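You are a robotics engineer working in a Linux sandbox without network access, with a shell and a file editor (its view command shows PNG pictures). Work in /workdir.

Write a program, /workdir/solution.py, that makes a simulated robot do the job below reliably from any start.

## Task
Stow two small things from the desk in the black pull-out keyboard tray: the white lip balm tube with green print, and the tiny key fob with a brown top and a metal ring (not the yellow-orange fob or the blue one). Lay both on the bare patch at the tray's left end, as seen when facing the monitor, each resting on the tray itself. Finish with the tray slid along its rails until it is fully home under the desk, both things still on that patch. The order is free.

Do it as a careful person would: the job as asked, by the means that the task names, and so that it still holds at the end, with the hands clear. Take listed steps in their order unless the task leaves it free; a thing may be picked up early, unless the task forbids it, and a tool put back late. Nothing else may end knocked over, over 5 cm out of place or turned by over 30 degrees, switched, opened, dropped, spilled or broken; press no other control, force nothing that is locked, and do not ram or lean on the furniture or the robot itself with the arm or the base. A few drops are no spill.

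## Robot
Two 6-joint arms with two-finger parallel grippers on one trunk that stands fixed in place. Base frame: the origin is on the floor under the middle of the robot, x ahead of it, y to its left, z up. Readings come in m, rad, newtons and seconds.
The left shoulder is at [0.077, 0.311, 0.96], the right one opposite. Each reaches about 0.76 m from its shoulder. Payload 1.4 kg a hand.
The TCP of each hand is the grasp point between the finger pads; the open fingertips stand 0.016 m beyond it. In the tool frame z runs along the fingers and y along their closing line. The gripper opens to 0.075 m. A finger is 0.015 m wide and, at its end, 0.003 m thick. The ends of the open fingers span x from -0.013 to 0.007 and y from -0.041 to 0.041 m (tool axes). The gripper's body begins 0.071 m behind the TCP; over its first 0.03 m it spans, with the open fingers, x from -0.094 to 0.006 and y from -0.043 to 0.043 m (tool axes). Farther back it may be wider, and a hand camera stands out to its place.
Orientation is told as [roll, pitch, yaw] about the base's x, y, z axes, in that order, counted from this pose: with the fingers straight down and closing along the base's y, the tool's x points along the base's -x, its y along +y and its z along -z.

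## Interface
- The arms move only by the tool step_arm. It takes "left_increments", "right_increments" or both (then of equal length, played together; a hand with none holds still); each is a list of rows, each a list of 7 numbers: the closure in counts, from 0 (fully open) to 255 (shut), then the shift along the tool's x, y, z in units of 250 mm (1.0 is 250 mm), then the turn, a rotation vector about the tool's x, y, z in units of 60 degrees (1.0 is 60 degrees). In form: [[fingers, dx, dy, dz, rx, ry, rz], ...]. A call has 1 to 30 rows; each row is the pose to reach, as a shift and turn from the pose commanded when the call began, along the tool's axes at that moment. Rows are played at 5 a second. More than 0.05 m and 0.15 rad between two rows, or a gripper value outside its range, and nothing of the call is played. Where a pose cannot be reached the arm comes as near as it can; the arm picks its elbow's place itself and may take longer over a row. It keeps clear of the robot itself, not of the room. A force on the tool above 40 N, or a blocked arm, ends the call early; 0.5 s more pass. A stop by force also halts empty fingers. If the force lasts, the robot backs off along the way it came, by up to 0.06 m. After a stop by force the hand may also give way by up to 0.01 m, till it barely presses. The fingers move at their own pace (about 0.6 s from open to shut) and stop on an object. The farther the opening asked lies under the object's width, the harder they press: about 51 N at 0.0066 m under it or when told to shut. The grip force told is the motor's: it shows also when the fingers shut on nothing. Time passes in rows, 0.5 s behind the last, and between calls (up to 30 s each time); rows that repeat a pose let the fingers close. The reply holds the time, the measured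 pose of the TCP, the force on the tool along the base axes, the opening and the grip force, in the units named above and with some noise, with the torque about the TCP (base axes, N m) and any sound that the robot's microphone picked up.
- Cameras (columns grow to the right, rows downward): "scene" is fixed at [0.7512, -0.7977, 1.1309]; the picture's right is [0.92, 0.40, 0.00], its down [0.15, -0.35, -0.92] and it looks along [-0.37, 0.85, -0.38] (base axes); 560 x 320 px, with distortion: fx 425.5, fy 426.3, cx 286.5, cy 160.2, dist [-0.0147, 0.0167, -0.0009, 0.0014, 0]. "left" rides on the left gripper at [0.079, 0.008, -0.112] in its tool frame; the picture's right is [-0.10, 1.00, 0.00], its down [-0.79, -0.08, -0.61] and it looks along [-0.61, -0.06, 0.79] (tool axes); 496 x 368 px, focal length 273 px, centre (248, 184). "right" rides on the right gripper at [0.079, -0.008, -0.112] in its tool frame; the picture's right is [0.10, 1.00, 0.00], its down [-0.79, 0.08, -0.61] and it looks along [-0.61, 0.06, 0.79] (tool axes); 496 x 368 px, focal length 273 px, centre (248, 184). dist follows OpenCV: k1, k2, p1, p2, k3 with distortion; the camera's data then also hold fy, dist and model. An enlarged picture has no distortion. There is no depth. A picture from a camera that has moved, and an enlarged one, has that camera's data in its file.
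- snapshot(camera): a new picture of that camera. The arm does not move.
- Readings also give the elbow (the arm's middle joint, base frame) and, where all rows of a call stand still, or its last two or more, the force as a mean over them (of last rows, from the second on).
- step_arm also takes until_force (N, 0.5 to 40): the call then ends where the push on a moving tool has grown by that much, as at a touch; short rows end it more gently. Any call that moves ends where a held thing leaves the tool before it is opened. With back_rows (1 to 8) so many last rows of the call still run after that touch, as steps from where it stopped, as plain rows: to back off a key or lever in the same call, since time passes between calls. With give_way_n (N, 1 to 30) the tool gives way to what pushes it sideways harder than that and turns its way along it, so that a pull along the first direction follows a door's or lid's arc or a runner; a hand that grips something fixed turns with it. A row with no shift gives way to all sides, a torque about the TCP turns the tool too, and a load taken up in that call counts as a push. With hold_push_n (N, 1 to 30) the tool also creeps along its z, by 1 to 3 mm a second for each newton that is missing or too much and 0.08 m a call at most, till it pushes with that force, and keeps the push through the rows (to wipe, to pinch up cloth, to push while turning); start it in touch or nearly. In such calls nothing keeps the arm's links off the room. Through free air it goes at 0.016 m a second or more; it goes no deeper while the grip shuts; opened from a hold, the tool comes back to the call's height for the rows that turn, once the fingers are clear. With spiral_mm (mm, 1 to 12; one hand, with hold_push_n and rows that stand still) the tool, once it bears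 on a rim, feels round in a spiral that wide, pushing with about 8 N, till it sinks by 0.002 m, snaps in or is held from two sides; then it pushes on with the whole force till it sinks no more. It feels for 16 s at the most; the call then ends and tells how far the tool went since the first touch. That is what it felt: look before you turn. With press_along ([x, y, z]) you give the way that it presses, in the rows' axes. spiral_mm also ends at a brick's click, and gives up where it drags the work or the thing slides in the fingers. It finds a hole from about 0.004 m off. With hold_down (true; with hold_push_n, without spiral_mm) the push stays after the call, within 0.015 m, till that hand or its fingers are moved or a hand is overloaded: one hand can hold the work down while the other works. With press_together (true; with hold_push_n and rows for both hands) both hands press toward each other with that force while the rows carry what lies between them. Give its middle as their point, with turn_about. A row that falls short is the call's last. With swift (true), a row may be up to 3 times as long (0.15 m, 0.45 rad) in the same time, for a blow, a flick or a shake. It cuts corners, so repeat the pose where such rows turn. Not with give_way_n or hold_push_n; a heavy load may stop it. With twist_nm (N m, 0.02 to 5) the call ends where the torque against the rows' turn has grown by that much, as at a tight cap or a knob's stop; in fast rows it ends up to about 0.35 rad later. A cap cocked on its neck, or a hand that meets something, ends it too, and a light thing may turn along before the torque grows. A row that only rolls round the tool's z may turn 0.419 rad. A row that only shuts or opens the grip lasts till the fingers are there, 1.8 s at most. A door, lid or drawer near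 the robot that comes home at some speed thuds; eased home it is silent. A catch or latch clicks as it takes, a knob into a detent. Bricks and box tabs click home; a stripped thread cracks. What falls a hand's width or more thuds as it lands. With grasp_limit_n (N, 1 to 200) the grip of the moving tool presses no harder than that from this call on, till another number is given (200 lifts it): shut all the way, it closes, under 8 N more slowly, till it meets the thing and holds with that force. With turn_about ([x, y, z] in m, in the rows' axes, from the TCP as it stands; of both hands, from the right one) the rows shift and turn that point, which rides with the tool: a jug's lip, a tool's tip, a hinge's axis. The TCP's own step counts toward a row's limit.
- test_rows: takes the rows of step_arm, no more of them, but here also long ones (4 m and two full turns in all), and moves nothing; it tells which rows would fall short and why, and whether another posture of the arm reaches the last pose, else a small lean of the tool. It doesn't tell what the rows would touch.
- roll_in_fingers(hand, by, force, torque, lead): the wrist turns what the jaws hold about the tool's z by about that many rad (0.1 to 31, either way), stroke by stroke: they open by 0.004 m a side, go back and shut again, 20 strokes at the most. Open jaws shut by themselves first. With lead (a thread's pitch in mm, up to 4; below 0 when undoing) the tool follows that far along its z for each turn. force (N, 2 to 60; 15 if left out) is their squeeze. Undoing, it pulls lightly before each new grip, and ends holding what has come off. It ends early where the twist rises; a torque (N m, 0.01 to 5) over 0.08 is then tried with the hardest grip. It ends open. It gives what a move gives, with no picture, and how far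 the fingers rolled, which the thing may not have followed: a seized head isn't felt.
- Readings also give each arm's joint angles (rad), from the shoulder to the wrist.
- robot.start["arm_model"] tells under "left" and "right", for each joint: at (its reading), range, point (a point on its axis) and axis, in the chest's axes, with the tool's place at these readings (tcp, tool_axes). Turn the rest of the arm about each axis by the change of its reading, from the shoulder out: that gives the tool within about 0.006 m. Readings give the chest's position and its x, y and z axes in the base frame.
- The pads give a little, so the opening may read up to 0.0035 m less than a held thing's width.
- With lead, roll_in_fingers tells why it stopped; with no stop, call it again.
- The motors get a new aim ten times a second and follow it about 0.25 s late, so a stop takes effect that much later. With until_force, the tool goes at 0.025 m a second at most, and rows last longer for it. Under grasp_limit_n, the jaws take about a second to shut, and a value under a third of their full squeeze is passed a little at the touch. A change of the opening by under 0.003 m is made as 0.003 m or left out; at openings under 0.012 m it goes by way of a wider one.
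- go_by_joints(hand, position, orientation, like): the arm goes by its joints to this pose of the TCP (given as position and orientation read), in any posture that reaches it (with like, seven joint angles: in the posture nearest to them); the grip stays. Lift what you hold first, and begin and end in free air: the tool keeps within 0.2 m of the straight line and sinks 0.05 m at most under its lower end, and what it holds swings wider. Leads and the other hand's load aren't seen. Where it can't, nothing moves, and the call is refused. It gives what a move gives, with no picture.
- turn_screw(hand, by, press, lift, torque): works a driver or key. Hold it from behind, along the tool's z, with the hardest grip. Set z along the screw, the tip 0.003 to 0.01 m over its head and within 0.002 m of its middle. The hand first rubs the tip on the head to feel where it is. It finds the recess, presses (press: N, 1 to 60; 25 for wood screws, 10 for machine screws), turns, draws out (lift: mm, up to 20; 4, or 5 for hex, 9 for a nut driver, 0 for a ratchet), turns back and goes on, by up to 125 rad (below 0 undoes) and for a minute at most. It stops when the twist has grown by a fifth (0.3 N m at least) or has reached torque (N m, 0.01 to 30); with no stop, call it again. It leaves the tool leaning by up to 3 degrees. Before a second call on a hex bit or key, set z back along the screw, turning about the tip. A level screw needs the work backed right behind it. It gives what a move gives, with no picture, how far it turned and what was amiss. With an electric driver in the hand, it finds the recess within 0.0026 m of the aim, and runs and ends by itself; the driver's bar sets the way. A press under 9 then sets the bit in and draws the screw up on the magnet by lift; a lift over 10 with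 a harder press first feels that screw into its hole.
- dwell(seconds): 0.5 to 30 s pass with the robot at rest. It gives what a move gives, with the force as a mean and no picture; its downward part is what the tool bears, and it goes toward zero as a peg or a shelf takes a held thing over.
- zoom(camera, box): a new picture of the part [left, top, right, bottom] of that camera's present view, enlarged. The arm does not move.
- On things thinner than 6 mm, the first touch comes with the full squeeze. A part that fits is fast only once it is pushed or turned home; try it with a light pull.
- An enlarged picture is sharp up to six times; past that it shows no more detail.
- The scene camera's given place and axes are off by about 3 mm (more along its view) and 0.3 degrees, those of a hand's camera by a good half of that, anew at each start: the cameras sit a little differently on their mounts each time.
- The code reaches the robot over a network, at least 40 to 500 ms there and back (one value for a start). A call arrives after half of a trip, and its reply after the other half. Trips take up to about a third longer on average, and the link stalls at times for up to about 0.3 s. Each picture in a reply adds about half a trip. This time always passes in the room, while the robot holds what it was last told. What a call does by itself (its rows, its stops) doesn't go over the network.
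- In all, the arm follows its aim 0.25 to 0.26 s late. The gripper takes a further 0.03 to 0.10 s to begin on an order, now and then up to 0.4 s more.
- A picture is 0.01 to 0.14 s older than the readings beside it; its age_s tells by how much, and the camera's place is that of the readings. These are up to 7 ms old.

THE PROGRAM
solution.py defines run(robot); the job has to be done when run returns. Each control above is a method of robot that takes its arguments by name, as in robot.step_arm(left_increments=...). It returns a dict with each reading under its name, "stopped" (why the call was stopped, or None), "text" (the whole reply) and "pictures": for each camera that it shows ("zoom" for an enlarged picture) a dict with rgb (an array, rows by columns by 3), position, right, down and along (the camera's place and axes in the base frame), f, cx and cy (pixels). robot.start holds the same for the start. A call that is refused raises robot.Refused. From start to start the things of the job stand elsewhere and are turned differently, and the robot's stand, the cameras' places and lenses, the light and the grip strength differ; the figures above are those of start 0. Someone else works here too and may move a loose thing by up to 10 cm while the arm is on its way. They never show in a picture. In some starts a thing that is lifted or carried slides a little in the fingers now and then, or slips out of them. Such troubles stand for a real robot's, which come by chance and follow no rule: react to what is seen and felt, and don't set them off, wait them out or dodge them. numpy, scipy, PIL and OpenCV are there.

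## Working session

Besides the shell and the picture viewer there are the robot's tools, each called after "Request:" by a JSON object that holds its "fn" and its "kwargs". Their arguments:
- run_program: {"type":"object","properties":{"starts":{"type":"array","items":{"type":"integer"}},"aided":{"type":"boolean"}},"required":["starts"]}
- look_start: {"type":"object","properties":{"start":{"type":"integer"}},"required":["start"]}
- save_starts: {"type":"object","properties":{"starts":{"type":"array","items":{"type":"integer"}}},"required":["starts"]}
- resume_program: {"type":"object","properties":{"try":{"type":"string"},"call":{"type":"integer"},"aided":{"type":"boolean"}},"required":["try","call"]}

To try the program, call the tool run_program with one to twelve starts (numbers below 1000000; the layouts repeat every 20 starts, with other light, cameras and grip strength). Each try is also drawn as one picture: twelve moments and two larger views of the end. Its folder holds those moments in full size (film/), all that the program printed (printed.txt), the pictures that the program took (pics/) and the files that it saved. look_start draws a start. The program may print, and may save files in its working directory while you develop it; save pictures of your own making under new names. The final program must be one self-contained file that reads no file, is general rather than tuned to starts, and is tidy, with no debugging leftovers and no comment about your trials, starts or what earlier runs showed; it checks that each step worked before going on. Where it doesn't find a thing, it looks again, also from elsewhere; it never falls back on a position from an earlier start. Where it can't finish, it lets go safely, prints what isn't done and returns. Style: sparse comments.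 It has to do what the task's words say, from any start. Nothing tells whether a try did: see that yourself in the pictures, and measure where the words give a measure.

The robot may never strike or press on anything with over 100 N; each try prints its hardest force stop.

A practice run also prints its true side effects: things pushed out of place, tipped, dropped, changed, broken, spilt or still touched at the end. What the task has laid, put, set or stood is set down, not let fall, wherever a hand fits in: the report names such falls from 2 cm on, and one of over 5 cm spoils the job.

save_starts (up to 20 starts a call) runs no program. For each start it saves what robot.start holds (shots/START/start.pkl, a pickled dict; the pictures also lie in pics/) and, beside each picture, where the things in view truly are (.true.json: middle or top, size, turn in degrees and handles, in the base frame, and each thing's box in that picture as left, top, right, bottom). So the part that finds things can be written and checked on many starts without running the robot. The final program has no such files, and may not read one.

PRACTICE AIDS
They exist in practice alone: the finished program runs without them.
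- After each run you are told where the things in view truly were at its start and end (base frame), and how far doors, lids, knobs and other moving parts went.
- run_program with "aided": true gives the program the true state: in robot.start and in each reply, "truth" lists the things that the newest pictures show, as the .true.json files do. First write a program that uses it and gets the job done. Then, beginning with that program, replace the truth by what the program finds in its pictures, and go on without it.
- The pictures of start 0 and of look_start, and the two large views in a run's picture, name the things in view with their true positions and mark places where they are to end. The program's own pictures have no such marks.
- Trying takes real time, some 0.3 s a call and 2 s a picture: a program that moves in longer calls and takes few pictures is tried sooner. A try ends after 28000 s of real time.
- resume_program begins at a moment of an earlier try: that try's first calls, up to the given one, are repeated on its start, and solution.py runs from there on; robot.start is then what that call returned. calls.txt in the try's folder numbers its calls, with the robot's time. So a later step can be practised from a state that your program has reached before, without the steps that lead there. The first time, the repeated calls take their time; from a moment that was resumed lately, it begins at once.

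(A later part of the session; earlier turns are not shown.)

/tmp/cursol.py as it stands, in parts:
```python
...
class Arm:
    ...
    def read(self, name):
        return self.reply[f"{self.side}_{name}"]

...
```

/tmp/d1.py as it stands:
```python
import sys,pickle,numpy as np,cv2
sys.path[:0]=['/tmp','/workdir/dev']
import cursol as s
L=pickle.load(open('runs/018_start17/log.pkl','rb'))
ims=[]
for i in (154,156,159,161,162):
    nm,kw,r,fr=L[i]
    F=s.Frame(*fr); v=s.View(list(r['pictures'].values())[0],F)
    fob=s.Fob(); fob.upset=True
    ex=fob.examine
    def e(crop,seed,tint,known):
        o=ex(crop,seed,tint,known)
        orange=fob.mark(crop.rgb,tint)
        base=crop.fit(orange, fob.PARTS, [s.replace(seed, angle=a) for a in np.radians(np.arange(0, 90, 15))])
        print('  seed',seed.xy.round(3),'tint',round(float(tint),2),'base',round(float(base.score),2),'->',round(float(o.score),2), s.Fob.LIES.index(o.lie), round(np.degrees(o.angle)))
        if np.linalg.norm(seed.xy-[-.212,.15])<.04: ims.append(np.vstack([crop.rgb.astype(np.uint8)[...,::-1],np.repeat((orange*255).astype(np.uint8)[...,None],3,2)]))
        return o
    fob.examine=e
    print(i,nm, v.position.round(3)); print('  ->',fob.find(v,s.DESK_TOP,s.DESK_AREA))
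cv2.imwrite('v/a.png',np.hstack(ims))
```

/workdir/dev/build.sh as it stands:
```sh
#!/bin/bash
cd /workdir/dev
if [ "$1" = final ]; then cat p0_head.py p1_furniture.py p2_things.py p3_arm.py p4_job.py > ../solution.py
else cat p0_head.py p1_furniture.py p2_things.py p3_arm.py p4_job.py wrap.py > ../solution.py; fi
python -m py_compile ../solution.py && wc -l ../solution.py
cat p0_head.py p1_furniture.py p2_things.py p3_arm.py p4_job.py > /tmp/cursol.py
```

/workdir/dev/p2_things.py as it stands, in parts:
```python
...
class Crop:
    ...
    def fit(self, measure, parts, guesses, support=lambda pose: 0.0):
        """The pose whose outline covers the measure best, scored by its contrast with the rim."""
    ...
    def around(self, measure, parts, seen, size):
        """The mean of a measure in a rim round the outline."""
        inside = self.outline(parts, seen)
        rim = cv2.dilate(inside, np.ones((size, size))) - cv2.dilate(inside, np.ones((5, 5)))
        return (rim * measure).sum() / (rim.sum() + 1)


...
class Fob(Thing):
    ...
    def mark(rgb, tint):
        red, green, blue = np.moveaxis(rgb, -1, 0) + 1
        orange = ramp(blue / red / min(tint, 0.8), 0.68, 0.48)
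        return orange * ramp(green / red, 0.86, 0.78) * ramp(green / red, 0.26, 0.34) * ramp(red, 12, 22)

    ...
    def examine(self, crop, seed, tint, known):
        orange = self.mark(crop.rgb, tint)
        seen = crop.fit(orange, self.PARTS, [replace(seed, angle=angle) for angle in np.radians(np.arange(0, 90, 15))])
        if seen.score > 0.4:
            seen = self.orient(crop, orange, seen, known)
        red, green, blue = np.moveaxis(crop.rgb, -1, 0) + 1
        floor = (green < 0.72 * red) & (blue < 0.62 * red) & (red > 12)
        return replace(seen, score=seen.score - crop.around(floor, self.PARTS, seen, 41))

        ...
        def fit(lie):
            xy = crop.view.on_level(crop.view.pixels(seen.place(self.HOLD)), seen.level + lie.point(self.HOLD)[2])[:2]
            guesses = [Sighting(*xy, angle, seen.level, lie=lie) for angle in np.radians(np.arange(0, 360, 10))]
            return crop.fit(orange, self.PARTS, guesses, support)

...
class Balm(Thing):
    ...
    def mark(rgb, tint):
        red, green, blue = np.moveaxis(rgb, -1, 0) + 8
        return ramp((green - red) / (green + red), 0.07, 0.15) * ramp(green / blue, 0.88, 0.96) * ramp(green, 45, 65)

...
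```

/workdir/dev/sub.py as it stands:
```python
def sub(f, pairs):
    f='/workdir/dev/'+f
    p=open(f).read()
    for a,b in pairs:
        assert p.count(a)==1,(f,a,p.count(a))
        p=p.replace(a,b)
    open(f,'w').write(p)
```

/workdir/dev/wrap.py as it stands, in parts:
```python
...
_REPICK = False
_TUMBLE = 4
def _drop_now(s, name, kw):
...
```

View /workdir/v/a.png

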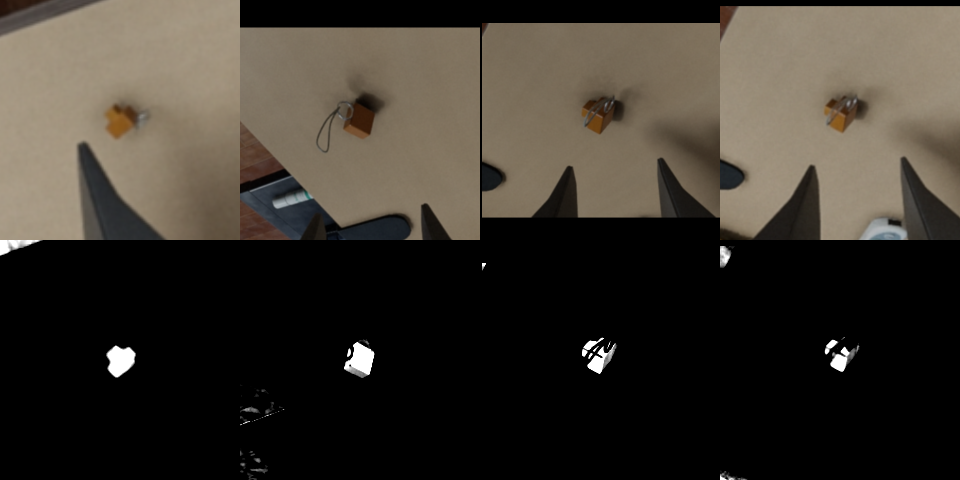

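```bash
cd /workdir; python dev/evallies.py '[(0,0,0)]' 'runs/01[678]_*' 2>&1 | cut -c1-900
cat > /tmp/e.py <<'E'
from sub import sub
sub('p2_things.py',[("        orange = self.mark(crop.rgb, tint)\n        seen = crop.fit(orange","        orange = cv2.morphologyEx(self.mark(crop.rgb, tint), cv2.MORPH_CLOSE, np.ones((6, 6)))  # the cord may cross it\n        seen = crop.fit(orange")])
sub('p2_things.py',[("np.ones((6, 6))","np.ones((5, 5))")])
sub('wrap.py',[("_TUMBLE = 4","_TUMBLE = 0")])
E
cd dev; PYTHONPATH=. python /tmp/e.py; ./build.sh; cd ..; python /tmp/d1.py 2>&1 | grep seed| cut -c1-200; python dev/evallies.py '[(0,0,0)]' 'runs/01[678]_*' 2>&1 | cut -c1-900; cat dev/evalfind.py | head -60
```

```text
multiprocessing.pool.RemoteTraceback: 
"""
Traceback (most recent call last):
  File "/workdir/dev/evallies.py", line 17, in one
    L=pickle.load(open(run+'/log.pkl','rb')); out=[]; known=None; last=None
                  ~~~~^^^^^^^^^^^^^^^^^^^^^
FileNotFoundError: [Errno 2] No such file or directory: 'runs/016_start5/log.pkl'
"""

The above exception was the direct cause of the following exception:

Traceback (most recent call last):
  File "/workdir/dev/evallies.py", line 34, in <module>
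    res=sum(Pool(2).map(one,[(r,par) for r in runs]),[])
            ~~~~~~~~~~~^^^^^^^^^^^^^^^^^^^^^^^^^^^^^
FileNotFoundError: [Errno 2] No such file or directory: 'runs/016_start5/log.pkl'
1266 ../solution.py
  seed [-0.273  0.056] tint 0.79 base 0.55 -> 0.28 4 277
  seed [-0.212  0.157] tint 0.78 base 0.77 -> 0.86 4 159
  seed [-0.218  0.153] tint 0.74 base 0.77 -> 0.83 1 44
  seed [-0.214  0.147] tint 0.73 base 0.51 -> 0.71 6 117
  seed [-0.212  0.147] tint 0.78 base 0.43 -> 0.46 6 115
multiprocessing.pool.RemoteTraceback: 
"""
Traceback (most recent call last):
  File "/workdir/dev/evallies.py", line 17, in one
    L=pickle.load(open(run+'/log.pkl','rb')); out=[]; known=None; last=None
                  ~~~~^^^^^^^^^^^^^^^^^^^^^
FileNotFoundError: [Errno 2] No such file or directory: 'runs/016_start5/log.pkl'
"""

The above exception was the direct cause of the following exception:

Traceback (most recent call last):
  File "/workdir/dev/evallies.py", line 34, in <module>
    res=sum(Pool(2).map(one,[(r,par) for r in runs]),[])
            ~~~~~~~~~~~^^^^^^^^^^^^^^^^^^^^^^^^^^^^^
FileNotFoundError: [Errno 2] No such file or directory: 'runs/016_start5/log.pkl'
exec(open('/workdir/dev/lib.py').read())
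import pickle,glob,sys
from multiprocessing import Pool
def T(tr,name):
    for x in tr or []:
        if x['name']==name and 'centre' in x: return x
def one(run):
    n=int(run.split('start')[1])%20; L=pickle.load(open(run+'/log.pkl','rb')); F=trueframe(n); out=[]; last={}
    for i,(nm,kw,r,fr) in enumerate(L):
        for k in ("brown key fob's button",'lip balm','brown key fob'):
            if T(r.get('truth'),k) is not None: last[k]=T(r['truth'],k)
        if nm not in('snapshot','zoom'): continue
        pic=list(r['pictures'].values())[0]; v=View(pic,F)
        Fob.upset=True
        for th,k in((Fob(),"brown key fob's button"),(Balm(),'lip balm')):
            if k not in last: continue
            p=F.point(last[k]['centre'])
            for lv,area in((DESK_TOP,DESK_AREA),(TRAY_TOP,TRAY_AREA)):
                cands=[]; ex=th.examine
                def spy(*a): cands.append(ex(*a)); return cands[-1]
                th.examine=spy; th.find(v,lv,area); del th.examine
                for s in cands:
                    da=round(np.degrees(wrap(s.angle-np.radians(last['brown key fob']['yaw']-45)))) if th.name=='key fob' and 'brown key fob' in last else 0
                    if s.score>0.35: out.append((run[-11:],i,th.name,lv,round(float(s.score),2),da,Fob.LIES.index(s.lie),int(1000*np.linalg.norm(s.middle-p)),s.xy.round(3)))
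    return out
if __name__=='__main__':
    runs=[r for a in sys.argv[1:] for r in glob.glob(a) if glob.glob(r+'/log.pkl')]
    res=sum(Pool(2).map(one,runs),[])
    for nm in('key fob','lip balm'):
        for lv in(DESK_TOP,TRAY_TOP):
            t=[x for x in res if x[2]==nm and x[3]==lv and x[7]<76]; f=[x for x in res if x[2]==nm and x[3]==lv and x[7]>=76]
            if t: print(nm,lv,'true',len(t),'score pct',np.percentile([x[4] for x in t],[0,5,20,50]),'sure',np.percentile([x[6] for x in t if abs(x[5])<35],[0,5,20,50]))
            for x in sorted(t,key=lambda x:x[4])[:4]: print('   low',x)
            for x in sorted(f,key=lambda x:-x[4])[:4]: print('   false',x)
```

```bash
cd /workdir; sed -i 's/cv2.MORPH_CLOSE, np.ones((5, 5)))/cv2.MORPH_CLOSE, np.ones((DIL, DIL)))/' /tmp/cursol.py; time python dev/evallies.py '[(1,0,0),(5,0,0),(7,0,0)]' 'runs/01[78]_*' 'runs/013_*' 2>&1 | cut -c1-400
```

```text
(1, 0, 0) upright 129 lie wrong 10 angle bad 10 near 0 minscore [0.56 0.73]
(1, 0, 0) tipped 105 lie wrong 25 angle bad 23 near 8 minscore [0.6   0.674]
(5, 0, 0) upright 129 lie wrong 11 angle bad 11 near 0 minscore [0.57  0.758]
(5, 0, 0) tipped 113 lie wrong 25 angle bad 23 near 8 minscore [0.59 0.67]
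(7, 0, 0) upright 129 lie wrong 11 angle bad 11 near 0 minscore [0.57  0.758]
(7, 0, 0) tipped 113 lie wrong 25 angle bad 23 near 8 minscore [0.62 0.69]
real	3m6.052s
user	5m30.682s
sys	0m2.641s
```

```bash
cd /workdir/dev; cat > /tmp/e.py <<'E'
from sub import sub
sub('p2_things.py',[("cv2.MORPH_CLOSE, np.ones((5, 5)))","cv2.MORPH_CLOSE, np.ones((7, 7)))")])
E
PYTHONPATH=. python /tmp/e.py; ./build.sh; grep -n "^_TUMBLE\|^_DROPS\|^_REPICK" ../solution.py; python -m pyflakes /tmp/cursol.py 2>&1 | head; awk 'length>125{print FILENAME": "FNR": "length}' /tmp/cursol.py
python - <<'E'
import ast,re
src=open('/tmp/cursol.py').read(); t=ast.parse(src)
names=set()
for n in ast.walk(t):
    if isinstance(n,(ast.FunctionDef,ast.ClassDef)): names.add(n.name)
    if isinstance(n,ast.Name) and isinstance(n.ctx,ast.Store): names.add(n.id)
    if isinstance(n,ast.Attribute) and isinstance(n.ctx,ast.Store): names.add(n.attr)
print([n for n in names if len(re.findall(r'\b'+n+r'\b',src))<2])
E
```

```text
1266 ../solution.py
1155:_DROPS = False
1156:_REPICK = False
1157:_TUMBLE = 0
python3.13: No module named pyflakes
/tmp/cursol.py: 168: 131
/tmp/cursol.py: 387: 126
/tmp/cursol.py: 505: 127
/tmp/cursol.py: 536: 127
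/tmp/cursol.py: 570: 128
/tmp/cursol.py: 638: 126
/tmp/cursol.py: 888: 127
/tmp/cursol.py: 974: 131
/tmp/cursol.py: 990: 126
/tmp/cursol.py: 1066: 130
['run']
```

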